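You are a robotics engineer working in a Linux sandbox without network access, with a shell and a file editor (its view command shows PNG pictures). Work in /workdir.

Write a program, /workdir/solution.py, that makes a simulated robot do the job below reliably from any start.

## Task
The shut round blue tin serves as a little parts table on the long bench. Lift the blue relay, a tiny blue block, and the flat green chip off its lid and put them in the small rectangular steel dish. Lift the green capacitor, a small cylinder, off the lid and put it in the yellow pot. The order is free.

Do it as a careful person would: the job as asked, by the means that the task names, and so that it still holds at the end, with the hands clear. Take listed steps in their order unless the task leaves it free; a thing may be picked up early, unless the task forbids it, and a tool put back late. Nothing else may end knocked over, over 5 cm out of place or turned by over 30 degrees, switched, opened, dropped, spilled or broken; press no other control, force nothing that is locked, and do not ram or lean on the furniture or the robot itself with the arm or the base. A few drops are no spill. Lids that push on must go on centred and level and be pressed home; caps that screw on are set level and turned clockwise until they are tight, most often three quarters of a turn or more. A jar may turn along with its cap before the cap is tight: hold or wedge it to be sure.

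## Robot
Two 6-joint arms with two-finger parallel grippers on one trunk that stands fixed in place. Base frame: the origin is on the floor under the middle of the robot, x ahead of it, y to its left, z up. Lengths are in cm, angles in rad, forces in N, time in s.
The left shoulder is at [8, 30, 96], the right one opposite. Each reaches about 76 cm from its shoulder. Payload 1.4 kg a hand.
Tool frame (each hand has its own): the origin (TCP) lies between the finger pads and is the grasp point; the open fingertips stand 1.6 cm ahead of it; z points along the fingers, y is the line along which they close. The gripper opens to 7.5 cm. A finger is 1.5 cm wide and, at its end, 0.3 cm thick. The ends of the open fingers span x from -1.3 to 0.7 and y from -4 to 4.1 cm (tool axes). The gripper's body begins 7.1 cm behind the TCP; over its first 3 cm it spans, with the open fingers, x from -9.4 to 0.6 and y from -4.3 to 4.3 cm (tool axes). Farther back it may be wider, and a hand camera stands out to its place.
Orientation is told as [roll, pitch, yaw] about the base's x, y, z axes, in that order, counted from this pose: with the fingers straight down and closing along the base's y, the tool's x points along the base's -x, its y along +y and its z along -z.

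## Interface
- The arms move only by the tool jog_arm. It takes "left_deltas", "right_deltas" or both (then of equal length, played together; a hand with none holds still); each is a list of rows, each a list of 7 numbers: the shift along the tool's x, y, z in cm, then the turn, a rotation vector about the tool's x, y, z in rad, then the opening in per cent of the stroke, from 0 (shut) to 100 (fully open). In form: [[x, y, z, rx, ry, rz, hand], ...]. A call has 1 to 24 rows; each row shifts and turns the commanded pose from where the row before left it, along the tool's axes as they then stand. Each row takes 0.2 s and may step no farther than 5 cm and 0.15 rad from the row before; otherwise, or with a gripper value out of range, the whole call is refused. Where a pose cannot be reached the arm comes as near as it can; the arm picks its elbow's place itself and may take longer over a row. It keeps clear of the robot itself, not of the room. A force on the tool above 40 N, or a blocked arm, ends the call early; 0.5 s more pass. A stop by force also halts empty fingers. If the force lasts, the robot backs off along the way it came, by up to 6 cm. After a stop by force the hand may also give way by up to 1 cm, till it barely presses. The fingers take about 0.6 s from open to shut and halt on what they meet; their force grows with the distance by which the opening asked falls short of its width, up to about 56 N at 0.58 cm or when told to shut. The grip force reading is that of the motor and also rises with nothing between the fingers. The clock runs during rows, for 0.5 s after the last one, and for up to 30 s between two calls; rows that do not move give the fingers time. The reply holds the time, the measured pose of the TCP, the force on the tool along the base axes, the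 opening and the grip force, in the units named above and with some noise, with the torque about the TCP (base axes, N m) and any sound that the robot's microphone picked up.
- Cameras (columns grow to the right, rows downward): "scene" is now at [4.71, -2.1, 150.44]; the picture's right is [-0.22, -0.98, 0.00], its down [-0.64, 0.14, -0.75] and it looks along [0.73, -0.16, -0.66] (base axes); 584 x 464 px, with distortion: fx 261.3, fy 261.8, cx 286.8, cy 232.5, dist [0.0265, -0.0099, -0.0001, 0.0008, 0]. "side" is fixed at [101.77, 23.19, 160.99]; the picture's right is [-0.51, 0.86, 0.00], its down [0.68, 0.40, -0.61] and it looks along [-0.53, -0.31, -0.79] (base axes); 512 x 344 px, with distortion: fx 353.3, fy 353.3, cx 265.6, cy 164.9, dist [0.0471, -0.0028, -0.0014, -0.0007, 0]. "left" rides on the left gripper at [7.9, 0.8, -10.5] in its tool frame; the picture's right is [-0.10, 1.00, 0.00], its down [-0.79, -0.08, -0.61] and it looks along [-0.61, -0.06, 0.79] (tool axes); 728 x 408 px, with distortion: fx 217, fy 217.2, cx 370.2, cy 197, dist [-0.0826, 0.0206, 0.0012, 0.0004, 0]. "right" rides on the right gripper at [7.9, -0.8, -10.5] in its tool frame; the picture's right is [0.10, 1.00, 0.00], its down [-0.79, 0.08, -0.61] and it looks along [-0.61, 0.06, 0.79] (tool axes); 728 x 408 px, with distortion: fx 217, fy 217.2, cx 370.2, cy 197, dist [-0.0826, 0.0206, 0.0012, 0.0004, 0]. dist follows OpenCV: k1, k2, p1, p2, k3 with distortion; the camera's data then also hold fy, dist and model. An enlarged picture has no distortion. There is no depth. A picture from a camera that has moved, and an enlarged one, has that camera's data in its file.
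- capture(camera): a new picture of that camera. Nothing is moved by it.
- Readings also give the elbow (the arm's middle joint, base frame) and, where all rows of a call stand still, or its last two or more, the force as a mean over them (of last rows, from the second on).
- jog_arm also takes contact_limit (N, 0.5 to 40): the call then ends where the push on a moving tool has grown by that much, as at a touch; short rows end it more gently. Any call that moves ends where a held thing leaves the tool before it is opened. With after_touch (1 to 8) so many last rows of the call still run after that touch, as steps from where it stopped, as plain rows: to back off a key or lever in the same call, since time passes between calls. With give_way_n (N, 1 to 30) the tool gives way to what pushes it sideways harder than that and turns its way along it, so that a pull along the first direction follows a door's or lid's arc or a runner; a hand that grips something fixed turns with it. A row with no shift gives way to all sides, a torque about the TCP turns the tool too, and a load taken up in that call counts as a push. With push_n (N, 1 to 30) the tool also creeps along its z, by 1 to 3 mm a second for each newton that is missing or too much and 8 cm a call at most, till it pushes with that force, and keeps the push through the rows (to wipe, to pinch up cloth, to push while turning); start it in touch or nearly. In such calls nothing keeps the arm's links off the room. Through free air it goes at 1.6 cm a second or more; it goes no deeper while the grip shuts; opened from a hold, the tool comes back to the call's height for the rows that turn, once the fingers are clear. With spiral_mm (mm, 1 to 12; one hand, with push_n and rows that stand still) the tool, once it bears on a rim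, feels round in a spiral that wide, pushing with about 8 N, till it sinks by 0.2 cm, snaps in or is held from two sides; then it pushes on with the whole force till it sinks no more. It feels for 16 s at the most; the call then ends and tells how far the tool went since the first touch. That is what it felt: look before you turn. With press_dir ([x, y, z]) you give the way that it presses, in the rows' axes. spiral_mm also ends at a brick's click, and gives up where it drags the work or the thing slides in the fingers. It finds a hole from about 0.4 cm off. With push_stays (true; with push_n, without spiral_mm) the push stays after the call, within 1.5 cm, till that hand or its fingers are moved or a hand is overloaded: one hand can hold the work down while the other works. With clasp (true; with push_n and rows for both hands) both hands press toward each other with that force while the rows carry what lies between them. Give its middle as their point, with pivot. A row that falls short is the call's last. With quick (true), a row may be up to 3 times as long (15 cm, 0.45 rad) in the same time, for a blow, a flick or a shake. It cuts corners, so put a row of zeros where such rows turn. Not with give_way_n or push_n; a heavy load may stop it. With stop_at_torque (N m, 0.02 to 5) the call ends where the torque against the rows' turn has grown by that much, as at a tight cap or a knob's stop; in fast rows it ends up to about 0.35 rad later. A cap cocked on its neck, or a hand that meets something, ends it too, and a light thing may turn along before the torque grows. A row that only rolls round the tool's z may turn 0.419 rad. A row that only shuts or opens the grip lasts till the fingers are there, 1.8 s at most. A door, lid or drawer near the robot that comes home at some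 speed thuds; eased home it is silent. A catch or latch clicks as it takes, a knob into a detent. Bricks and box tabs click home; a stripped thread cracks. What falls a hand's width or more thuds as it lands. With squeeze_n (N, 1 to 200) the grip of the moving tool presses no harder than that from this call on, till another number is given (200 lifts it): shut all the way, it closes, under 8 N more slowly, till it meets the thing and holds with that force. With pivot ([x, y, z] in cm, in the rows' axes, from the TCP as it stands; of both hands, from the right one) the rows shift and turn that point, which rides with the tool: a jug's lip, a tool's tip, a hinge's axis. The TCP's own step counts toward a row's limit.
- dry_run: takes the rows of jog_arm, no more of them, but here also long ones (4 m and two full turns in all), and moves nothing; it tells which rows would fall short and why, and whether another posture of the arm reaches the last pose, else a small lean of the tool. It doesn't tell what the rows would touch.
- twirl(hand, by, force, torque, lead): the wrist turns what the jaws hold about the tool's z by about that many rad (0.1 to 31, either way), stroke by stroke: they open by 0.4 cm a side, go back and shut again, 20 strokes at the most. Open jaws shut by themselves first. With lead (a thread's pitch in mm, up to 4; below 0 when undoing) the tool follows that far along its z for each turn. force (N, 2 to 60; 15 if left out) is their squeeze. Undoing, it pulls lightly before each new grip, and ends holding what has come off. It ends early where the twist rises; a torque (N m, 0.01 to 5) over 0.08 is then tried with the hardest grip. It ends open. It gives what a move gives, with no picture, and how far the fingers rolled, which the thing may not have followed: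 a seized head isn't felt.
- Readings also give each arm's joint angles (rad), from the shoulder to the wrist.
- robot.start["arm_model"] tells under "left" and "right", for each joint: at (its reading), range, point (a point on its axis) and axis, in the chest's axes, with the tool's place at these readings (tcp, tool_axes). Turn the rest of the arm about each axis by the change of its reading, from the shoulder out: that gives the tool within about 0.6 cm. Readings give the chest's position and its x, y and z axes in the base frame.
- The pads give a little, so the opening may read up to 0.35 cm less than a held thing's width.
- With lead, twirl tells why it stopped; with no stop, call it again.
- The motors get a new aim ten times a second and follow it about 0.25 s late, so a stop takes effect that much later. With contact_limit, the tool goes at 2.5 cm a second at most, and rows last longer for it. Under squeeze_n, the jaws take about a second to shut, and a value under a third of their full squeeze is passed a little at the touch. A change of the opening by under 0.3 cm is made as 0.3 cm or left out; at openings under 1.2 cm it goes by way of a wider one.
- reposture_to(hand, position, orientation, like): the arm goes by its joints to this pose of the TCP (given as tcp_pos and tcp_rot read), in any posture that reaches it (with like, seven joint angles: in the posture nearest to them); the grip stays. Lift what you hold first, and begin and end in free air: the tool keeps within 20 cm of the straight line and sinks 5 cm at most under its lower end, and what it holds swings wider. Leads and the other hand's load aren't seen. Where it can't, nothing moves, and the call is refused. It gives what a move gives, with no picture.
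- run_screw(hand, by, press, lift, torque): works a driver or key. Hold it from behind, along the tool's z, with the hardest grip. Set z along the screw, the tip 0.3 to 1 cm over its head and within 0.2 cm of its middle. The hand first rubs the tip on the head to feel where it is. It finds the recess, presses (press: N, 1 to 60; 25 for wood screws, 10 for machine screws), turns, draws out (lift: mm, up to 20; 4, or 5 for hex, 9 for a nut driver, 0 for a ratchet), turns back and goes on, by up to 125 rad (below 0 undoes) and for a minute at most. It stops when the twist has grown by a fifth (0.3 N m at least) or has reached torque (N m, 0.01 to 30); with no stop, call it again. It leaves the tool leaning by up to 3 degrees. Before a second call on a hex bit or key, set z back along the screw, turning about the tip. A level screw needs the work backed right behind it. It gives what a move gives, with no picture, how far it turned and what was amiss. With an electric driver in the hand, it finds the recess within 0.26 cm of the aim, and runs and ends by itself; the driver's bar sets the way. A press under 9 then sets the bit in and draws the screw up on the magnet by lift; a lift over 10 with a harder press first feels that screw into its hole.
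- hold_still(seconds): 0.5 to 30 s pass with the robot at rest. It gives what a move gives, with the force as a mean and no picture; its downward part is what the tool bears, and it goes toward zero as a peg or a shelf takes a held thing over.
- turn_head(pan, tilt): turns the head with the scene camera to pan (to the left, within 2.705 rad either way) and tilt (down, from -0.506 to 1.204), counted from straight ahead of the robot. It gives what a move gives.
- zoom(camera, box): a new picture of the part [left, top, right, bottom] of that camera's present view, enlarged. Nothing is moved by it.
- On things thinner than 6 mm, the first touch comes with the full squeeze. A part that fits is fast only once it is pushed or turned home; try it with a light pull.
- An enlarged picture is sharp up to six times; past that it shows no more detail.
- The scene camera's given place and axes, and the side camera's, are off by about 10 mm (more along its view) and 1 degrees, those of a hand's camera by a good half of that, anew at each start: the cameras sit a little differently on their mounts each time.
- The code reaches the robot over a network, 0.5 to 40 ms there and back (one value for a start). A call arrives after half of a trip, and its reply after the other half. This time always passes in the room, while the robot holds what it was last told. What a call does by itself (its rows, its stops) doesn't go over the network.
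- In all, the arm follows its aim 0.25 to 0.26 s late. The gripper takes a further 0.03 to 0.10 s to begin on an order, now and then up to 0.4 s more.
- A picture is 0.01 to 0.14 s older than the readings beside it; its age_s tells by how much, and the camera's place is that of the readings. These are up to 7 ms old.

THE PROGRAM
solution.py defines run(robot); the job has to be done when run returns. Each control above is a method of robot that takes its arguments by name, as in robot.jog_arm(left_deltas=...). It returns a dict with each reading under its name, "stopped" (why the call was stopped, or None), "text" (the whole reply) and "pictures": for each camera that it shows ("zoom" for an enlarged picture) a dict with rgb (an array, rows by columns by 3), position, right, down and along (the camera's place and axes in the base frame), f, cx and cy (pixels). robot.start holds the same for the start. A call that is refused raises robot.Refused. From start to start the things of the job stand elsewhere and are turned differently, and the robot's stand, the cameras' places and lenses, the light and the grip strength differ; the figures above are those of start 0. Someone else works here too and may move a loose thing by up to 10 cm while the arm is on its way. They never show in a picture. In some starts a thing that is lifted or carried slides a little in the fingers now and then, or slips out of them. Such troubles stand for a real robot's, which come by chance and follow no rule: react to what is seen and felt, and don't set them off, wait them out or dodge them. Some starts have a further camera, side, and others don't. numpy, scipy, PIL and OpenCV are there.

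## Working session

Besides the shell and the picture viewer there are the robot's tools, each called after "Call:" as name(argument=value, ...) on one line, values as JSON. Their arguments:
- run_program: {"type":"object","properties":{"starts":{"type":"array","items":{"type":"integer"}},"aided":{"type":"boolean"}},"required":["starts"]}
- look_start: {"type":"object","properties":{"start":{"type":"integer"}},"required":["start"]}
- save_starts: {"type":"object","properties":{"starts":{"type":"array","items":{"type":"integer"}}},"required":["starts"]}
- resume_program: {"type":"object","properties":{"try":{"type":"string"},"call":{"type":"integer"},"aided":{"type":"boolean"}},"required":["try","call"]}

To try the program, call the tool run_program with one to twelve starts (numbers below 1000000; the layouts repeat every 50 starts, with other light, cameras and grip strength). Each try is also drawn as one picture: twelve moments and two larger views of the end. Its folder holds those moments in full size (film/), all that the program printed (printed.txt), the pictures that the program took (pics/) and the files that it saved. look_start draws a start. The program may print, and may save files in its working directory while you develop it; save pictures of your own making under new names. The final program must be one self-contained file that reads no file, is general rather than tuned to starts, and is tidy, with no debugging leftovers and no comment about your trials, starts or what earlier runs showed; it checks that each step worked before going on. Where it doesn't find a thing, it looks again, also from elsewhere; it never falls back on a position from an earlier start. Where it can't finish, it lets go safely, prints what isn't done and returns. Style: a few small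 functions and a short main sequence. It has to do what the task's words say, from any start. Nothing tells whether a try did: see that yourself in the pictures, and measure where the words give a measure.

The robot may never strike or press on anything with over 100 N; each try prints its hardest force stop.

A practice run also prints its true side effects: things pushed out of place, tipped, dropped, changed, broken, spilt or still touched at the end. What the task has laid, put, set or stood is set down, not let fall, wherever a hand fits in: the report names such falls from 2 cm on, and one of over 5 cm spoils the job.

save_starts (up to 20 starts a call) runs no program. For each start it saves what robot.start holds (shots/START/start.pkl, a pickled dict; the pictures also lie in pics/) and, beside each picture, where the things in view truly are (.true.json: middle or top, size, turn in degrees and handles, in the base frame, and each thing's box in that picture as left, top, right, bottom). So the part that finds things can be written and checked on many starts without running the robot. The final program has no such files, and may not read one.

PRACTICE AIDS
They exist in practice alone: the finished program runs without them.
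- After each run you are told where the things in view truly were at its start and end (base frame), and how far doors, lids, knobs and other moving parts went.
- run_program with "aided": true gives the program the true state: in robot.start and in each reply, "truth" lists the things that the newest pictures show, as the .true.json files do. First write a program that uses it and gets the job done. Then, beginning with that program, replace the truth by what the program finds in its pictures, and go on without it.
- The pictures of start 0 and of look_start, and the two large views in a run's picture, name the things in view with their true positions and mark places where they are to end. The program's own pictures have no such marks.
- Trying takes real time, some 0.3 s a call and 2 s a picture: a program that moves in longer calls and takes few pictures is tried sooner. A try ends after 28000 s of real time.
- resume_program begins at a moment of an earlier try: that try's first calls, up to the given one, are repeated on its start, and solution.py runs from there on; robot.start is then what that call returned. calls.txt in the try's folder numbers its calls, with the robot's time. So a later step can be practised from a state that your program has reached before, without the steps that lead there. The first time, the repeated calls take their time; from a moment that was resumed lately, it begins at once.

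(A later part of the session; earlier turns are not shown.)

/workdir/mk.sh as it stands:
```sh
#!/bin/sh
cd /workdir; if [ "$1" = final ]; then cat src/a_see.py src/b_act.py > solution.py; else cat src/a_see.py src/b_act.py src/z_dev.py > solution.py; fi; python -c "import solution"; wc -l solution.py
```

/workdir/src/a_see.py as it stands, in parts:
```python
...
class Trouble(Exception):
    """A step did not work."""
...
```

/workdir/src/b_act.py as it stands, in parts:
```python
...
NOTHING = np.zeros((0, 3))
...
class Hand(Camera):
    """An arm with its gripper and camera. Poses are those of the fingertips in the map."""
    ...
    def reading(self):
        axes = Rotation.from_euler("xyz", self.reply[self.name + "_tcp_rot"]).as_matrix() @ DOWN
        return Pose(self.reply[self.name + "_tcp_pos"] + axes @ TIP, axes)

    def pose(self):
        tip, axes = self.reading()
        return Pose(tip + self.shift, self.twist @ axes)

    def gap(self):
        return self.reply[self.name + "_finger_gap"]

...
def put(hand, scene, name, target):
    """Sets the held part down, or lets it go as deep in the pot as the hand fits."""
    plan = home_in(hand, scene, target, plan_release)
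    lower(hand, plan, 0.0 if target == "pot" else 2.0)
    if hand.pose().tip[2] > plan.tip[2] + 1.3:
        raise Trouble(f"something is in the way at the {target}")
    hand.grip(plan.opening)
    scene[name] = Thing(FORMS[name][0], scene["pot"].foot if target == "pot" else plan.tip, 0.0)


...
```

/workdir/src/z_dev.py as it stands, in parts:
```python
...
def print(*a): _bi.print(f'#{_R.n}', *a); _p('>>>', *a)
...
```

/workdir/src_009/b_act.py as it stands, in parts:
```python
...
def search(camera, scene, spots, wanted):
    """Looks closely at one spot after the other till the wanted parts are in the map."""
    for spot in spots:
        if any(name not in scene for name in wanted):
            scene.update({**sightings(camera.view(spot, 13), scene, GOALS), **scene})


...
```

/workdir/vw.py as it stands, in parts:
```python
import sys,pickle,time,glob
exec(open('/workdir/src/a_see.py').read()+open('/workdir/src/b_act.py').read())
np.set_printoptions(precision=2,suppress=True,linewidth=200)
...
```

Call:
run_program(starts=[22,23,24,25,26,27,28,29,59,60,61,62], aided=true)

```text
start 22: the program ran to its end; ended at 138 s after 141 calls; force stops 0; side effects: none; picture: runs/013_start22/film.png
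truly, at the start (base frame, cm): bulged capacitor middle [50.9, -8.9, 88.2], turned 180.0 degrees; yellow pot middle [58.1, -27.3, 83.0], turned -76.0 degrees; relay middle [48.7, -1.0, 87.8], turned -180.0 degrees; screw dish middle [61.3, 13.5, 78.9], turned -174.0 degrees; memory chip middle [55.0, 2.8, 87.3], turned -180.0 degrees; lid middle [55.0, -4.0, 86.8], turned -180.0 degrees; biscuit tin middle [55.0, -4.0, 82.2], turned -180.0 degrees; power board middle [74.0, -53.0, 81.3], turned -87.0 degrees
truly, at the end (base frame, cm): bulged capacitor middle [58.0, -27.4, 79.8], turned 174.0 degrees; yellow pot middle [58.1, -27.3, 83.0], turned -76.0 degrees; relay middle [63.5, 13.8, 79.3], turned -179.0 degrees; screw dish middle [61.4, 13.5, 78.9], turned -174.0 degrees; memory chip middle [59.5, 13.4, 78.7], turned 179.0 degrees; lid middle [55.0, -4.0, 86.8], turned 180.0 degrees; biscuit tin middle [55.0, -4.0, 82.2], turned 180.0 degrees
#141 All three parts are in place.
#141 cpu 16 s

start 23: the program ran to its end; ended at 136 s after 150 calls; force stops 0; side effects: none; picture: runs/013_start23/film.png
truly, at the start (base frame, cm): bulged capacitor middle [45.9, -3.9, 88.2], turned 180.0 degrees; yellow pot middle [56.3, -17.8, 83.0], turned 8.0 degrees; relay middle [43.7, 4.0, 87.8], turned -180.0 degrees; screw dish middle [51.8, 23.2, 78.9], turned 15.0 degrees; memory chip middle [50.0, 7.8, 87.3], turned -180.0 degrees; lid middle [50.0, 1.0, 86.8], turned -180.0 degrees; biscuit tin middle [50.0, 1.0, 82.2], turned -180.0 degrees; power board middle [69.0, -48.0, 81.3], turned -87.0 degrees; timing board middle [58.0, -66.0, 80.6], turned -85.0 degrees
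truly, at the end (base frame, cm): bulged capacitor middle [56.5, -18.0, 79.2], turned 87.0 degrees; yellow pot middle [56.2, -17.8, 83.0], turned 8.0 degrees; relay middle [53.6, 23.8, 79.3], turned -167.0 degrees; screw dish middle [51.8, 23.2, 78.9], turned 15.0 degrees; memory chip middle [49.7, 22.7, 78.7], turned -168.0 degrees; lid middle [50.0, 1.0, 86.8], turned 180.0 degrees; biscuit tin middle [50.0, 1.0, 82.2], turned 180.0 degrees; power board middle [69.0, -48.0, 81.3], turned -87.0 degrees
#150 All three parts are in place.
#150 cpu 19 s

start 24: the program ran to its end; ended at 134 s after 140 calls; force stops 0; side effects: none; picture: runs/013_start24/film.png
truly, at the start (base frame, cm): bulged capacitor middle [50.9, -3.9, 88.2], turned 180.0 degrees; yellow pot middle [58.5, -23.4, 83.0], turned 129.0 degrees; relay middle [48.7, 4.0, 87.8], turned -180.0 degrees; screw dish middle [50.6, 22.0, 78.9], turned 160.0 degrees; memory chip middle [55.0, 7.8, 87.3], turned -180.0 degrees; lid middle [55.0, 1.0, 86.8], turned -180.0 degrees; biscuit tin middle [55.0, 1.0, 82.2], turned -180.0 degrees; power board middle [74.0, -48.0, 81.3], turned -87.0 degrees; timing board middle [63.0, -66.0, 80.6], turned -85.0 degrees
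truly, at the end (base frame, cm): bulged capacitor middle [59.0, -23.5, 79.2], turned -143.0 degrees; yellow pot middle [58.4, -23.3, 83.0], turned 129.0 degrees; relay middle [52.4, 21.4, 79.3], turned 169.0 degrees; screw dish middle [50.6, 22.0, 78.9], turned 160.0 degrees; memory chip middle [48.9, 22.7, 78.7], turned 169.0 degrees; lid middle [55.0, 1.0, 86.8], turned 180.0 degrees
#140 All three parts are in place.
#140 cpu 16 s

start 25: the program ran to its end; ended at 139 s after 146 calls; force stops 0; side effects: none; picture: runs/013_start25/film.png
truly, at the start (base frame, cm): bulged capacitor middle [50.9, -8.9, 88.2], turned 180.0 degrees; yellow pot middle [54.5, -29.7, 83.0], turned -101.0 degrees; relay middle [48.7, -1.0, 87.8], turned -180.0 degrees; screw dish middle [58.0, 15.5, 78.9], turned -106.0 degrees; memory chip middle [55.0, 2.8, 87.3], turned -180.0 degrees; lid middle [55.0, -4.0, 86.8], turned -180.0 degrees; biscuit tin middle [55.0, -4.0, 82.2], turned -180.0 degrees; power board middle [74.0, -53.0, 81.3], turned -87.0 degrees
truly, at the end (base frame, cm): bulged capacitor middle [54.9, -31.4, 79.3], turned 109.0 degrees; yellow pot middle [54.5, -29.6, 83.0], turned -101.0 degrees; relay middle [57.2, 13.5, 79.3], turned 162.0 degrees; screw dish middle [58.1, 15.5, 78.9], turned -107.0 degrees; memory chip middle [58.5, 17.1, 78.7], turned 172.0 degrees; lid middle [55.0, -4.0, 86.8], turned 180.0 degrees; biscuit tin middle [55.0, -4.0, 82.2], turned 180.0 degrees
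#146 All three parts are in place.
#146 cpu 17 s

start 26: the program ran to its end; ended at 139 s after 143 calls; force stops 0; side effects: none; picture: runs/013_start26/film.png
truly, at the start (base frame, cm): bulged capacitor middle [50.9, -3.9, 88.2], turned 180.0 degrees; yellow pot middle [66.3, -21.0, 83.0], turned -18.0 degrees; relay middle [48.7, 4.0, 87.8], turned -180.0 degrees; screw dish middle [61.3, 22.9, 78.9], turned 39.0 degrees; memory chip middle [55.0, 7.8, 87.3], turned -180.0 degrees; lid middle [55.0, 1.0, 86.8], turned -180.0 degrees; biscuit tin middle [55.0, 1.0, 82.2], turned -180.0 degrees; power board middle [74.0, -48.0, 81.3], turned -87.0 degrees; timing board middle [63.0, -66.0, 80.6], turned -85.0 degrees
truly, at the end (base frame, cm): bulged capacitor middle [65.8, -21.1, 79.2], turned 68.0 degrees; yellow pot middle [66.7, -21.2, 83.0], turned -19.0 degrees; relay middle [58.8, 21.7, 79.3], turned -143.0 degrees; screw dish middle [61.5, 22.9, 78.9], turned 39.0 degrees; memory chip middle [63.0, 24.0, 78.7], turned 179.0 degrees; lid middle [55.0, 1.0, 86.8], turned 180.0 degrees
#143 All three parts are in place.
#143 cpu 15 s

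start 27: the program ran to its end; ended at 140 s after 142 calls; force stops 0; side effects: none; picture: runs/013_start27/film.png
truly, at the start (base frame, cm): bulged capacitor middle [45.9, -8.9, 88.2], turned 180.0 degrees; yellow pot middle [57.5, -21.4, 83.0], turned -7.0 degrees; relay middle [43.7, -1.0, 87.8], turned -180.0 degrees; screw dish middle [52.9, 19.3, 78.9], turned -27.0 degrees; memory chip middle [50.0, 2.8, 87.3], turned -180.0 degrees; lid middle [50.0, -4.0, 86.8], turned -180.0 degrees; biscuit tin middle [50.0, -4.0, 82.2], turned -180.0 degrees; power board middle [69.0, -53.0, 81.3], turned -87.0 degrees
truly, at the end (base frame, cm): bulged capacitor middle [57.7, -20.5, 79.2], turned -144.0 degrees; yellow pot middle [57.5, -21.3, 83.0], turned -7.0 degrees; relay middle [54.8, 19.4, 79.3], turned 176.0 degrees; screw dish middle [52.9, 19.3, 78.9], turned -27.0 degrees; memory chip middle [51.8, 20.0, 78.7], turned 177.0 degrees; lid middle [50.0, -4.0, 86.8], turned 180.0 degrees; biscuit tin middle [50.0, -4.0, 82.2], turned -180.0 degrees
#142 All three parts are in place.
#142 cpu 17 s

start 28: the program ran to its end; ended at 143 s after 155 calls; force stops 0; side effects: none; picture: runs/013_start28/film.png
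truly, at the start (base frame, cm): bulged capacitor middle [50.9, -3.9, 88.2], turned 180.0 degrees; yellow pot middle [67.4, -24.9, 83.0], turned -88.0 degrees; relay middle [48.7, 4.0, 87.8], turned -180.0 degrees; screw dish middle [63.9, 17.1, 78.9], turned -175.0 degrees; memory chip middle [55.0, 7.8, 87.3], turned -180.0 degrees; lid middle [55.0, 1.0, 86.8], turned -180.0 degrees; biscuit tin middle [55.0, 1.0, 82.2], turned -180.0 degrees; power board middle [74.0, -48.0, 81.3], turned -87.0 degrees; timing board middle [63.0, -66.0, 80.6], turned -85.0 degrees
truly, at the end (base frame, cm): bulged capacitor middle [68.0, -26.4, 79.2], turned -98.0 degrees; yellow pot middle [67.9, -24.9, 83.0], turned -88.0 degrees; relay middle [62.3, 16.9, 79.3], turned 171.0 degrees; screw dish middle [64.1, 17.0, 78.9], turned -175.0 degrees; memory chip middle [66.7, 17.2, 78.7], turned -179.0 degrees; lid middle [55.0, 1.0, 86.8], turned 180.0 degrees
#155 All three parts are in place.
#155 cpu 15 s

start 29: the program ran to its end; ended at 140 s after 145 calls; force stops 0; side effects: none; picture: runs/013_start29/film.png
truly, at the start (base frame, cm): bulged capacitor middle [50.9, -3.9, 88.2], turned 180.0 degrees; yellow pot middle [68.9, -17.0, 83.0], turned 31.0 degrees; relay middle [48.7, 4.0, 87.8], turned -180.0 degrees; screw dish middle [63.5, 18.7, 78.9], turned -7.0 degrees; memory chip middle [55.0, 7.8, 87.3], turned -180.0 degrees; lid middle [55.0, 1.0, 86.8], turned -180.0 degrees; biscuit tin middle [55.0, 1.0, 82.2], turned -180.0 degrees; power board middle [74.0, -48.0, 81.3], turned -87.0 degrees; timing board middle [63.0, -66.0, 80.6], turned -85.0 degrees
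truly, at the end (base frame, cm): bulged capacitor middle [69.7, -16.0, 79.2], turned 106.0 degrees; yellow pot middle [69.1, -16.8, 83.0], turned 30.0 degrees; relay middle [65.8, 18.5, 79.3], turned 170.0 degrees; screw dish middle [63.5, 18.7, 78.9], turned -7.0 degrees; memory chip middle [61.8, 18.8, 78.7], turned 179.0 degrees; lid middle [55.0, 1.0, 86.8], turned 180.0 degrees
#145 All three parts are in place.
#145 cpu 14 s

start 59: the program ran to its end; ended at 135 s after 139 calls; force stops 0; side effects: none; picture: runs/013_start59/film.png
truly, at the start (base frame, cm): bulged capacitor middle [50.9, -3.9, 88.2], turned 180.0 degrees; yellow pot middle [55.3, -24.5, 83.0], turned 1.0 degrees; relay middle [48.7, 4.0, 87.8], turned -180.0 degrees; screw dish middle [49.5, 23.9, 78.9], turned 153.0 degrees; memory chip middle [55.0, 7.8, 87.3], turned -180.0 degrees; lid middle [55.0, 1.0, 86.8], turned -180.0 degrees; biscuit tin middle [55.0, 1.0, 82.2], turned -180.0 degrees; power board middle [74.0, -48.0, 81.3], turned -87.0 degrees; timing board middle [63.0, -66.0, 80.6], turned -85.0 degrees
truly, at the end (base frame, cm): bulged capacitor middle [55.9, -24.4, 79.2], turned -112.0 degrees; yellow pot middle [54.9, -24.5, 83.0], turned 1.0 degrees; relay middle [51.6, 22.9, 79.3], turned 154.0 degrees; screw dish middle [49.8, 24.0, 78.9], turned 153.0 degrees; memory chip middle [48.7, 24.6, 78.7], turned -179.0 degrees; lid middle [55.0, 1.0, 86.8], turned 180.0 degrees
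#139 All three parts are in place.
#139 cpu 16 s

start 60: the program ran to its end; ended at 136 s after 140 calls; force stops 0; side effects: none; picture: runs/013_start60/film.png
truly, at the start (base frame, cm): bulged capacitor middle [45.9, -8.9, 88.2], turned 180.0 degrees; yellow pot middle [60.8, -21.8, 83.0], turned 59.0 degrees; relay middle [43.7, -1.0, 87.8], turned -180.0 degrees; screw dish middle [46.1, 17.5, 78.9], turned -112.0 degrees; memory chip middle [50.0, 2.8, 87.3], turned -180.0 degrees; lid middle [50.0, -4.0, 86.8], turned -180.0 degrees; biscuit tin middle [50.0, -4.0, 82.2], turned -180.0 degrees; power board middle [69.0, -53.0, 81.3], turned -87.0 degrees
truly, at the end (base frame, cm): bulged capacitor middle [60.4, -22.7, 79.2], turned -101.0 degrees; yellow pot middle [60.9, -21.8, 83.0], turned 59.0 degrees; relay middle [46.4, 19.4, 79.3], turned -113.0 degrees; screw dish middle [46.1, 17.5, 78.9], turned -112.0 degrees; memory chip middle [45.4, 16.0, 78.7], turned 176.0 degrees; lid middle [50.0, -4.0, 86.8], turned 180.0 degrees; biscuit tin middle [50.0, -4.0, 82.2], turned 180.0 degrees
#140 All three parts are in place.
#140 cpu 16 s

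start 61: the program ran to its end; ended at 152 s after 156 calls; force stops 0; side effects: none; picture: runs/013_start61/film.png
truly, at the start (base frame, cm): bulged capacitor middle [50.9, -8.9, 88.2], turned 180.0 degrees; yellow pot middle [66.3, -20.5, 83.0], turned -159.0 degrees; relay middle [48.7, -1.0, 87.8], turned -180.0 degrees; screw dish middle [53.4, 12.8, 78.9], turned -22.0 degrees; memory chip middle [55.0, 2.8, 87.3], turned -180.0 degrees; lid middle [55.0, -4.0, 86.8], turned -180.0 degrees; biscuit tin middle [55.0, -4.0, 82.2], turned -180.0 degrees; power board middle [74.0, -53.0, 81.3], turned -87.0 degrees
truly, at the end (base frame, cm): bulged capacitor middle [65.4, -20.2, 79.8], turned 146.0 degrees; yellow pot middle [66.7, -20.5, 83.0], turned -158.0 degrees; relay middle [55.6, 11.8, 79.3], turned 168.0 degrees; screw dish middle [53.8, 12.7, 78.9], turned -22.0 degrees; memory chip middle [51.7, 13.5, 78.7], turned 177.0 degrees; lid middle [55.0, -4.0, 86.8], turned 180.0 degrees; biscuit tin middle [55.0, -4.0, 82.2], turned 180.0 degrees
#94 relay: something is in the way at the dish
#156 All three parts are in place.
#156 cpu 18 s

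start 62: the program ran to its end; ended at 135 s after 143 calls; force stops 0; side effects: none; picture: runs/013_start62/film.png
truly, at the start (base frame, cm): bulged capacitor middle [40.9, -3.9, 88.2], turned 180.0 degrees; yellow pot middle [62.5, -14.0, 83.0], turned -44.0 degrees; relay middle [38.7, 4.0, 87.8], turned -180.0 degrees; screw dish middle [40.2, 24.3, 78.9], turned -110.0 degrees; memory chip middle [45.0, 7.8, 87.3], turned -180.0 degrees; lid middle [45.0, 1.0, 86.8], turned -180.0 degrees; biscuit tin middle [45.0, 1.0, 82.2], turned -180.0 degrees; power board middle [64.0, -48.0, 81.3], turned -87.0 degrees; timing board middle [53.0, -66.0, 80.6], turned -85.0 degrees; television chassis middle [62.0, -66.0, 81.5], turned -90.0 degrees
truly, at the end (base frame, cm): bulged capacitor middle [63.3, -13.4, 79.2], turned 130.0 degrees; yellow pot middle [63.0, -14.0, 83.0], turned -44.0 degrees; relay middle [39.2, 22.4, 79.3], turned 162.0 degrees; screw dish middle [40.2, 24.3, 78.9], turned -110.0 degrees; memory chip middle [41.3, 25.8, 78.7], turned -177.0 degrees; lid middle [45.0, 1.0, 86.8], turned 180.0 degrees; power board middle [64.0, -48.0, 81.3], turned -87.0 degrees; biscuit tin middle [45.0, 1.0, 82.2], turned 180.0 degrees; timing board middle [53.0, -66.0, 80.6], turned -85.0 degrees
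#143 All three parts are in place.
#143 cpu 17 s
```

```bash
cd /workdir && sed -n '/home_in left relay/,/home_in right/p' runs/013_start61/log.txt | cut -c1-190
```

```text
 home_in left relay
      plan [47.05 -1.08 85.72] head 2 tilt 34 open 3.5 room 1.00 slack 4.6 (0.0s)
   #61 level 0.93 tip [42.7 -1.5 93.2] lag [ 0.14 -0.    0.3 ] shift [-2.69 -1.42 -0.36] tw [-2.37 -1.34] gap 3.52
      seek relay #62:0.89 foot [47.19 -1.27 85.74] dz 0.01 yaw 4 h 1.95
      seek capacitor #63:0.90 foot [49.15 -9.02 86.02] dz 0.26 yaw -0 h 2.8
      plan [46.9  -1.28 85.74] head 4 tilt 34 open 3.5 room 1.00 slack 5.1 (0.0s)
   #65 level 0.90 tip [46.82 -1.57 89.6 ] lag [-0.01 -0.35  0.44] shift [-2.76 -1.36 -0.4 ] tw [-2.18 -1.4 ] gap 3.52
      seek relay #66:0.87 foot [47.13 -1.27 85.81] dz 0.07 yaw 5 h 1.95
      seek capacitor #67:0.69 foot [49.05 -8.99 86.09] dz 0.33 yaw 0 h 2.8
      plan [46.84 -1.29 85.81] head 5 tilt 34 open 3.5 room 1.00 slack 4.9 (0.0s)
   #68 grip 3.55 -> gap 3.52 force 0.1 tip moved [ 0.    0.01 -0.03]
      lower #74: 2.78/0.63 1.51/0.56 0.45/0.70 0.24/0.99 0.22/1.47 0.24/0.52 end [ 0.02 -0.01  0.24] Fmax 5.2
   #75 level 0.89 tip [46.8  -1.25 86.02] lag [ 0.09 -0.23  0.52] shift [-2.82 -1.3  -0.42] tw [-2.13 -1.76] gap 3.52
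      seek relay #76:0.75 foot [47.14 -1.29 85.76] dz 0.03 yaw 5 h 1.95
   #77 grip 0.00 -> gap 1.57 force 8.2 tip moved [ 0.11 -0.1   0.  ]
 home_in left dish
      plan [54.03 12.83 77.66] head 0 tilt 34 open 2.4 room 0.91 slack 8.5 (0.3s)
      TRUTH #78 relay [48.7, -1.0, 87.8] -> [45.7, 13.4, 93.3] yaw 178.0 tilt 12
   #79 level 0.91 tip [43.21 13.16 92.87] lag [-0.08  0.16 -0.44] shift [-3.19 -1.13 -0.16] tw [-1.68 -2.68] gap 1.54
      seek dish #80:0.98 foot [50.89 12.65 76.96] dz -0.09 yaw 160 h 1.8 MOVED 1.0
      seek chip #81:0.85 foot [49.9  13.25 77.05] dz 0.01 yaw -1 h 0.9 MOVED 0.8
      plan [53.08 12.86 77.65] head 0 tilt 42 open 2.3 room 0.80 slack 12.1 (0.3s)
      TRUTH #82 relay [45.7, 13.4, 93.3] -> [55.7, 13.3, 83.3] yaw 178.0 tilt 20
   #83 level 0.69 tip [52.83 13.59 82.82] lag [ 0.16 -0.25  0.38] shift [-3.61 -0.14  0.02] tw [-2.15 -2.51] gap 1.54
      seek dish #84:0.98 foot [50.61 12.78 76.88] dz -0.17 yaw 161 h 1.8
      seek chip #85:0.97 foot [49.47 13.39 77.1 ] dz 0.06 yaw -1 h 0.9
      plan [52.76 12.99 77.5 ] head 0 tilt 38 open 2.3 room 0.88 slack 10.1 (0.3s)
   #87 level 0.57 tip [52.5  13.38 81.87] lag [-0.1   0.13  0.07] shift [-3.61 -0.14  0.02] tw [-2.15 -2.51] gap 1.54
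      seek dish #88:0.92 foot [50.55 12.67 76.97] dz -0.07 yaw 160 h 1.8
      seek chip #89:0.89 foot [49.32 13.31 77.25] dz 0.21 yaw -1 h 0.9
      plan [52.66 12.87 77.56] head 0 tilt 34 open 2.3 room 0.92 slack 8.4 (0.3s)
      TRUTH #93 screw dish [53.4, 12.8, 78.9] -> [53.7, 12.7, 78.9] yaw -22.0 tilt 0
      lower #94: 3.33/0.30 2.40/0.57 1.62/0.99 1.36/1.93 1.36/0.50 end [ 0.61 -0.15  1.36] Fmax 5.4
>>> relay: something is in the way at the dish
 home_in left dish
      plan [52.66 12.87 77.56] head 0 tilt 34 open 2.3 room 0.92 slack 8.4 (0.3s)
      TRUTH #95 relay [55.7, 13.3, 83.3] -> [45.2, 12.3, 93.0] yaw 177.0 tilt 3
      TRUTH #96 memory chip [52.4, 13.3, 78.7] -> [51.5, 13.5, 78.7] yaw 177.0 tilt 0
   #96 level 0.91 tip [42.92 12.05 92.36] lag [ 0.16 -0.02 -0.46] shift [-3.07 -0.95 -0.2 ] tw [-1.92 -2.58] gap 1.54
      seek dish #97:0.99 foot [50.97 12.64 76.9 ] dz -0.14 yaw 160 h 1.8
      seek chip #98:0.96 foot [49.03 13.37 77.04] dz -0.01 yaw -0 h 0.9
      plan [52.75 11.96 77.5 ] head -10 tilt 34 open 2.3 room 0.99 slack 9.2 (0.3s)
      TRUTH #99 relay [45.2, 12.3, 93.0] -> [55.0, 12.4, 83.7] yaw 168.0 tilt 4
   #100 level 0.59 tip [52.72 11.8  82.97] lag [-0.02 -0.16  0.77] shift [-3.07 -0.95 -0.2 ] tw [-1.92 -2.58] gap 1.54
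      seek dish #101:0.98 foot [50.99 11.97 76.76] dz -0.28 yaw 160 h 1.8
      seek chip #102:0.86 foot [48.89 12.69 77.04] dz -0.00 yaw -0 h 0.9
      plan [52.77 11.3  77.35] head -10 tilt 34 open 2.3 room 0.99 slack 9.0 (0.3s)
      lower #108: 4.35/0.70 3.15/0.70 1.96/0.71 1.36/1.31 1.02/2.13 1.07/0.55 end [ 0.61 -0.26  1.07] Fmax 5.5
      TRUTH #109 relay [55.0, 12.4, 83.7] -> [55.6, 11.8, 79.3] yaw 168.0 tilt 0
   #109 grip 2.34 -> gap 2.30 force 0.1 tip moved [-0.65  0.29 -0.27]
#111 MAP
      seek dish #115:0.99 foot [52.07 12.64 77.07] dz 0.02 yaw 157 h 1.8 MOVED 1.3
      seek pot #116:0.95 foot [ 63.77 -20.85  77.06] dz 0.01 yaw 0 h 10
      seek chip #117:0.76 foot [50.18 13.52 77.08] dz 0.03 yaw -3 h 0.9 MOVED 1.5
      seek relay #118:0.93 foot [54.45 11.73 77.06] dz 0.01 yaw -11 h 1.95 MOVED 1.8
      seek capacitor #119:0.90 foot [49.16 -9.07 85.75] dz -0.02 yaw 0 h 2.8
      tin [53.17 -4.2  77.05]
 home_in right capacitor
```

View /workdir/runs/013_start61/film.png

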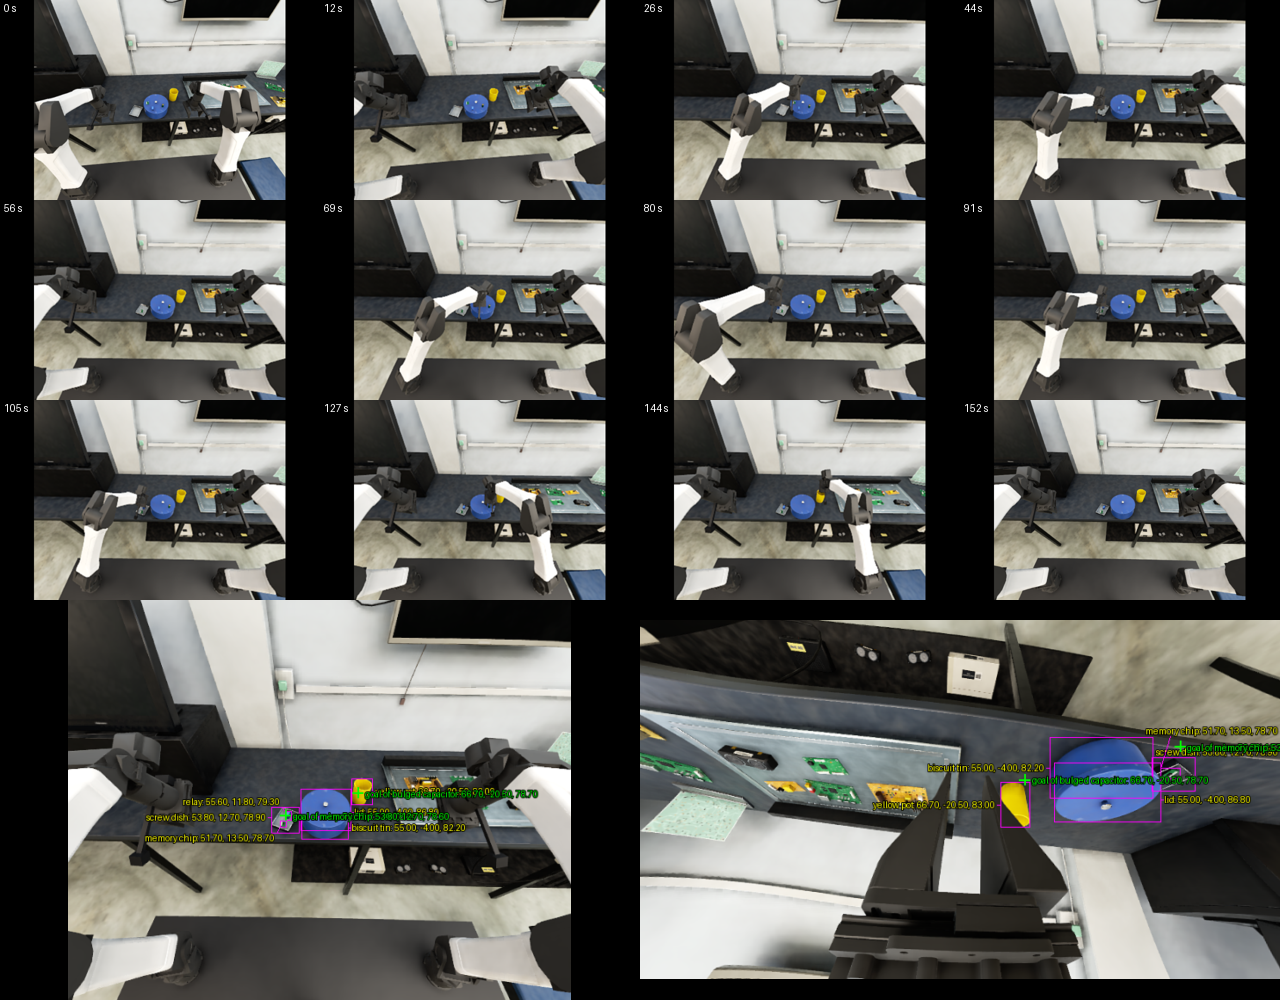

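```bash
cd /workdir && cat > t12.py <<'EOF'
import re,glob,sys,numpy as np
num=lambda s:np.array([float(x) for x in re.findall(r'-?\d+\.?\d*',s)])
for r in sorted(x for a in sys.argv[1:] for x in glob.glob('runs/'+a)):
    L=open(r+'/log.txt').read().split('\n'); out=[]; held=None; last={}
    for l in L:
        if l.startswith('      tin ['): off=num(l)[2]-78
        m=re.match(r' home_in \w+ (chip|relay|capacitor)',l)
        if m: cur=m[1]
        m=re.search(r'grip 0.00 -> gap ([\d.]+) force ([\d.]+)',l)
        if m: held=cur; out.append(f'| {cur[:3]} g{m[1]} F{float(m[2]):.0f}'); last={}
        elif ' grip ' in l: held=None
        m=re.search(r'TRUTH #(\d+) (.*?) \[.*-> \[(.*?)\] yaw \S+ tilt (\d+)',l)
        if m and held and held in m[2]: last=(int(m[1]),num(m[3]),m[4])
        m=re.search(r'#(\d+) level .* tip \[(.*?)\]',l)
        if m and held and last and abs(last[0]-int(m[1]))<=1: out.append('%.1f'%(last[1][2]-(num(m[2])[2]-off)))
        m=re.search(r'lower #.*end \[(.*?)\]',l)
        if m and held: out.append('end%.1f'%num(m[1])[2])
    print(r[5:].replace('_start','/'),*out)
EOF
python t12.py '01[123]_start*'
```

```text
011/1 | chi g2.15 F12 0.2 0.2 end-0.0 | rel g1.57 F8 0.9 0.8 end0.4 | cap g1.45 F13 1.4 end0.2
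011/10 | rel g1.59 F8 0.9 0.8 end-0.1 | cap g1.49 F13 1.4 end0.3 | chi g2.16 F13 0.3 0.5 0.5 0.4 end0.3
011/12 | chi g2.15 F13 0.2 0.1 end-0.1 | rel g1.57 F8 0.9 1.0 end0.0 | cap g1.50 F14 1.5 end0.2
011/13 | chi g2.12 F14 0.4 0.3 end-0.1 | rel g1.58 F9 1.0 1.0 end-0.1 | cap g1.48 F15 1.1 end0.2
011/2 | chi g2.14 F15 0.2 0.1 end-0.1 | rel g1.57 F8 0.8 1.0 end-0.0 | cap g1.53 F7 0.8 end-0.3
011/3 | chi g2.13 F13 0.5 0.4 end-0.1 | rel g1.57 F14 0.9 0.9 end0.0 | cap g1.49 F12 1.7 2.7 0.9 5.0 1.3 end-0.2 | cap g1.50 F14 1.7 4.3 -0.7 1.3 end-0.3 | cap g1.50 F13 1.7 1.6 1.6 2.0 0.8 end0.2 | cap g1.47 F13 1.7 3.3 0.2 3.5 1.3 end-0.3
011/4 | chi g2.12 F11 0.7 0.1 0.1 end-0.0 | rel g1.57 F8 -0.5 -0.8 end1.2 | chi g2.15 F12 -0.1 -0.2 end0.3 | rel g1.57 F15 1.1 0.9 end-0.4 | cap g1.48 F13 0.7 end-0.5 | chi g2.12 F13 0.5 0.2 end0.5 | rel g1.57 F14 1.0 0.6 end0.0 | rel g1.57 F14 1.0 0.8 end-0.1
011/5 | chi g2.15 F13 0.4 0.4 end-0.1 | rel g1.55 F15 0.5 0.5 end0.6 | cap g1.48 F14 1.1 1.1 0.9 1.0 1.0 end0.1 | cap g1.52 F13 0.7 end-0.1
011/6 | chi g2.14 F14 0.4 0.4 end-0.3 | rel g1.56 F12 0.3 0.3 end0.1 | cap g1.48 F15 2.0 2.0 end0.2
011/7 | chi g2.15 F14 0.1 0.2 end-0.2 | rel g1.59 F8 1.0 1.0 end-0.0 | cap g1.50 F14 1.7 end0.1
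011/8 | chi g2.13 F12 0.2 0.4 end-0.1 | rel g1.56 F15 0.5 0.4 end0.4 | cap g1.48 F14 1.5 end-0.4
011/9 | rel g1.57 F14 0.7 0.8 end0.0 | chi g2.13 F12 0.0 0.1 end-0.1 | cap g1.46 F14 1.1 end0.2
012/14 | chi g2.12 F15 0.3 0.1 end0.2 | rel g1.56 F12 1.0 0.5 end0.8 | cap g1.46 F16 1.1 1.1 end-0.1
012/15 | chi g2.12 F14 0.1 -0.1 end-0.1 | rel g1.58 F9 0.7 0.6 end0.1 | cap g1.51 F11 1.1 end0.2
012/16 | chi g2.12 F14 0.2 0.1 end-0.1 | rel g1.58 F8 0.6 0.9 end-0.1 | cap g1.46 F14 1.2 end0.2
012/17 | chi g2.12 F13 0.3 0.3 end-0.1 | rel g1.58 F8 0.1 0.1 end0.9 | cap g1.48 F13 0.5 0.4 end-0.7
012/18 | chi g2.14 F13 0.3 0.4 end-0.1 | rel g1.57 F14 1.0 0.8 0.8 end0.1 | cap g1.47 F13 1.2 1.0 end-0.1
012/19 | chi g2.12 F14 0.5 0.5 end-0.0 | rel g1.58 F8 1.0 0.8 end0.1 | cap g1.48 F15 1.5 1.4 end0.2
012/20 | chi g2.15 F12 0.1 0.1 end0.1 | rel g1.56 F14 0.8 0.9 end0.2 | cap g1.47 F12 1.3 1.4 end-0.0
012/21 | chi g2.15 F14 0.5 0.3 end0.2 | rel g1.55 F16 0.8 0.7 end0.1 | cap g1.48 F15 1.0 0.9 end-0.6
012/3 | chi g2.13 F12 0.4 0.2 end-0.0 | rel g1.57 F14 0.8 0.8 end0.2 | cap g1.49 F13 1.4 1.5 end0.2
012/4 | chi g2.15 F12 0.7 0.6 end0.1 | rel g1.57 F15 1.1 1.1 end0.1 | cap g1.48 F13 1.0 0.9 end-0.5
012/5 | chi g2.15 F13 0.2 0.2 end-0.1 | rel g1.55 F14 1.1 1.0 end0.1 | cap g1.48 F12 1.3 1.2 end-0.1
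012/7 | chi g2.15 F13 0.1 0.2 end-0.2 | rel g1.56 F15 0.8 0.9 end-0.1 | cap g1.50 F14 1.7 1.7 end0.1
013/22 | chi g2.14 F7 0.1 0.3 end-0.1 | rel g1.56 F11 0.4 0.5 end0.9 | cap g1.46 F14 1.4 end0.1
013/23 | chi g2.14 F15 0.1 0.1 end-0.0 | rel g1.57 F8 0.9 0.8 end-0.0 | cap g1.47 F16 1.4 1.4 end-0.2
013/24 | chi g2.14 F15 -0.1 -0.1 end-0.1 | rel g1.57 F13 -0.2 0.2 end0.7 | cap g1.50 F17 1.4 1.3 end-0.2
013/25 | chi g2.12 F16 0.2 0.1 end-0.1 | cap g1.51 F12 1.5 end-0.4 | rel g1.58 F9 0.7 0.8 end-0.0
013/26 | chi g2.15 F14 0.3 0.3 end0.0 | rel g1.58 F8 0.9 0.9 end0.1 | cap g1.49 F14 1.2 1.2 end-0.2
013/27 | chi g2.16 F13 0.3 0.2 end0.0 | rel g1.58 F8 0.8 0.8 end-0.3 | cap g1.49 F12 1.5 end0.2
013/28 | chi g2.12 F13 0.5 0.4 end0.1 | rel g1.55 F14 0.9 1.0 end0.1 | cap g1.48 F13 1.6 1.6 1.6 end0.2
013/29 | chi g2.15 F14 0.3 0.1 end0.4 | rel g1.58 F9 0.9 1.0 end0.1 | cap g1.46 F16 1.1 0.9 end-0.1
013/59 | chi g2.14 F13 0.0 0.2 end-0.2 | rel g1.56 F15 0.3 0.6 end0.3 | cap g1.46 F14 1.1 end0.2
013/60 | chi g2.15 F13 0.1 0.2 end-0.1 | rel g1.58 F8 1.3 1.3 end0.1 | cap g1.48 F13 1.4 1.3 end-0.4
013/61 | chi g2.14 F12 0.4 0.5 end-0.0 | rel g1.57 F8 -0.5 -0.5 end1.4 -0.3 -0.2 end1.1 | cap g1.47 F14 2.2 2.2 end0.2
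013/62 | chi g2.14 F13 0.3 0.2 end-0.1 | rel g1.58 F8 0.9 0.7 end-0.2 | cap g1.49 F13 1.6 1.5 end-0.1
```

```bash
cd /workdir && python - <<'EOF'
p='src/b_act.py'; s=open(p).read()
s=s.replace("if hand.pose().tip[2] > plan.tip[2] + 1.3:","if hand.pose().tip[2] > plan.tip[2] + 1.9:")
open(p,'w').write(s)
EOF
cat > src/z_drop.py <<'EOF'

# ---- emulated slips (development only)
import os as _os, re as _re
_DROPS = DROPS
_pick = pick
_ARM = []
def pick(hand, scene, name):
    _pick(hand, scene, name)
    if _SC and _SC[0][0] == name: _ARM[:] = [_SC.pop(0)[1], hand]
_jog = Hand.jog
def _j(self, rows, **o):
    if _ARM and _ARM[1] is self:
        k = _ARM[0]; _ARM.clear()
        k = k if isinstance(k, int) else max(1, int(round(k * len(rows))))
        _jog(self, rows[:k]); g = self.gap(); key = self.name + '_deltas'
        self.robot.jog_arm(**{key: [[0] * 6 + [(g + 1.2) / 0.075]] * 3})
        self.reply = self.robot.jog_arm(**{key: [[0] * 7] * 3})
        self.aim = self.reading(); self.load = NOTHING
        raise Trouble(f'EMULATED slip at row {k}/{len(rows)} tip {self.pose().tip}')
    _jog(self, rows, **o)
Hand.jog = _j
_run2 = run
def run(robot):
    global _SC
    t = {x['name']: x['centre'] for x in robot.start['truth']}
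    key = '%.1f' % t['yellow pot'][1]
    _SC = list(_DROPS.get(key, [])); _bi.print('scenario', key, _SC)
    _run2(robot)
EOF
cat > mkdrop.py <<'EOF'
import sys
POT={3:-25.1,4:-22.7,5:-13.1,7:-24.3,14:-19.7,15:-16.4,16:-22.4,18:-23.6,20:-17.8,21:-17.1,22:-27.3,24:-23.4,25:-29.7,26:-21.0,27:-21.4,28:-24.9,29:-17.0,9:-24.5,10:-21.8,11:-20.5,12:-14.0,17:-24.4}
D={'%.1f'%POT[k%50]:v for k,v in eval(sys.argv[1]).items()}
open('solution.py','w').write(''.join(open('src/'+f).read() for f in('a_see.py','b_act.py','z_dev.py','z_drop.py')).replace('= DROPS','= '+repr(D)))
EOF
python mkdrop.py "{3:[('relay',1)],4:[('relay',0.5)],5:[('relay',0.75)],7:[('chip',0.5)],14:[('chip',0.75)],15:[('chip',2)],16:[('capacitor',1)],18:[('capacitor',3)],20:[('capacitor',0.6)],21:[('capacitor',0.85)],22:[('relay',3)],24:[('relay',1.0)]}"; python -c "import solution"; grep -n "_DROPS =" solution.py | cut -c1-200
```

```text
805:_DROPS = {'-25.1': [('relay', 1)], '-22.7': [('relay', 0.5)], '-13.1': [('relay', 0.75)], '-24.3': [('chip', 0.5)], '-19.7': [('chip', 0.75)], '-16.4': [('chip', 2)], '-22.4': [('capacitor', 1)], 
```

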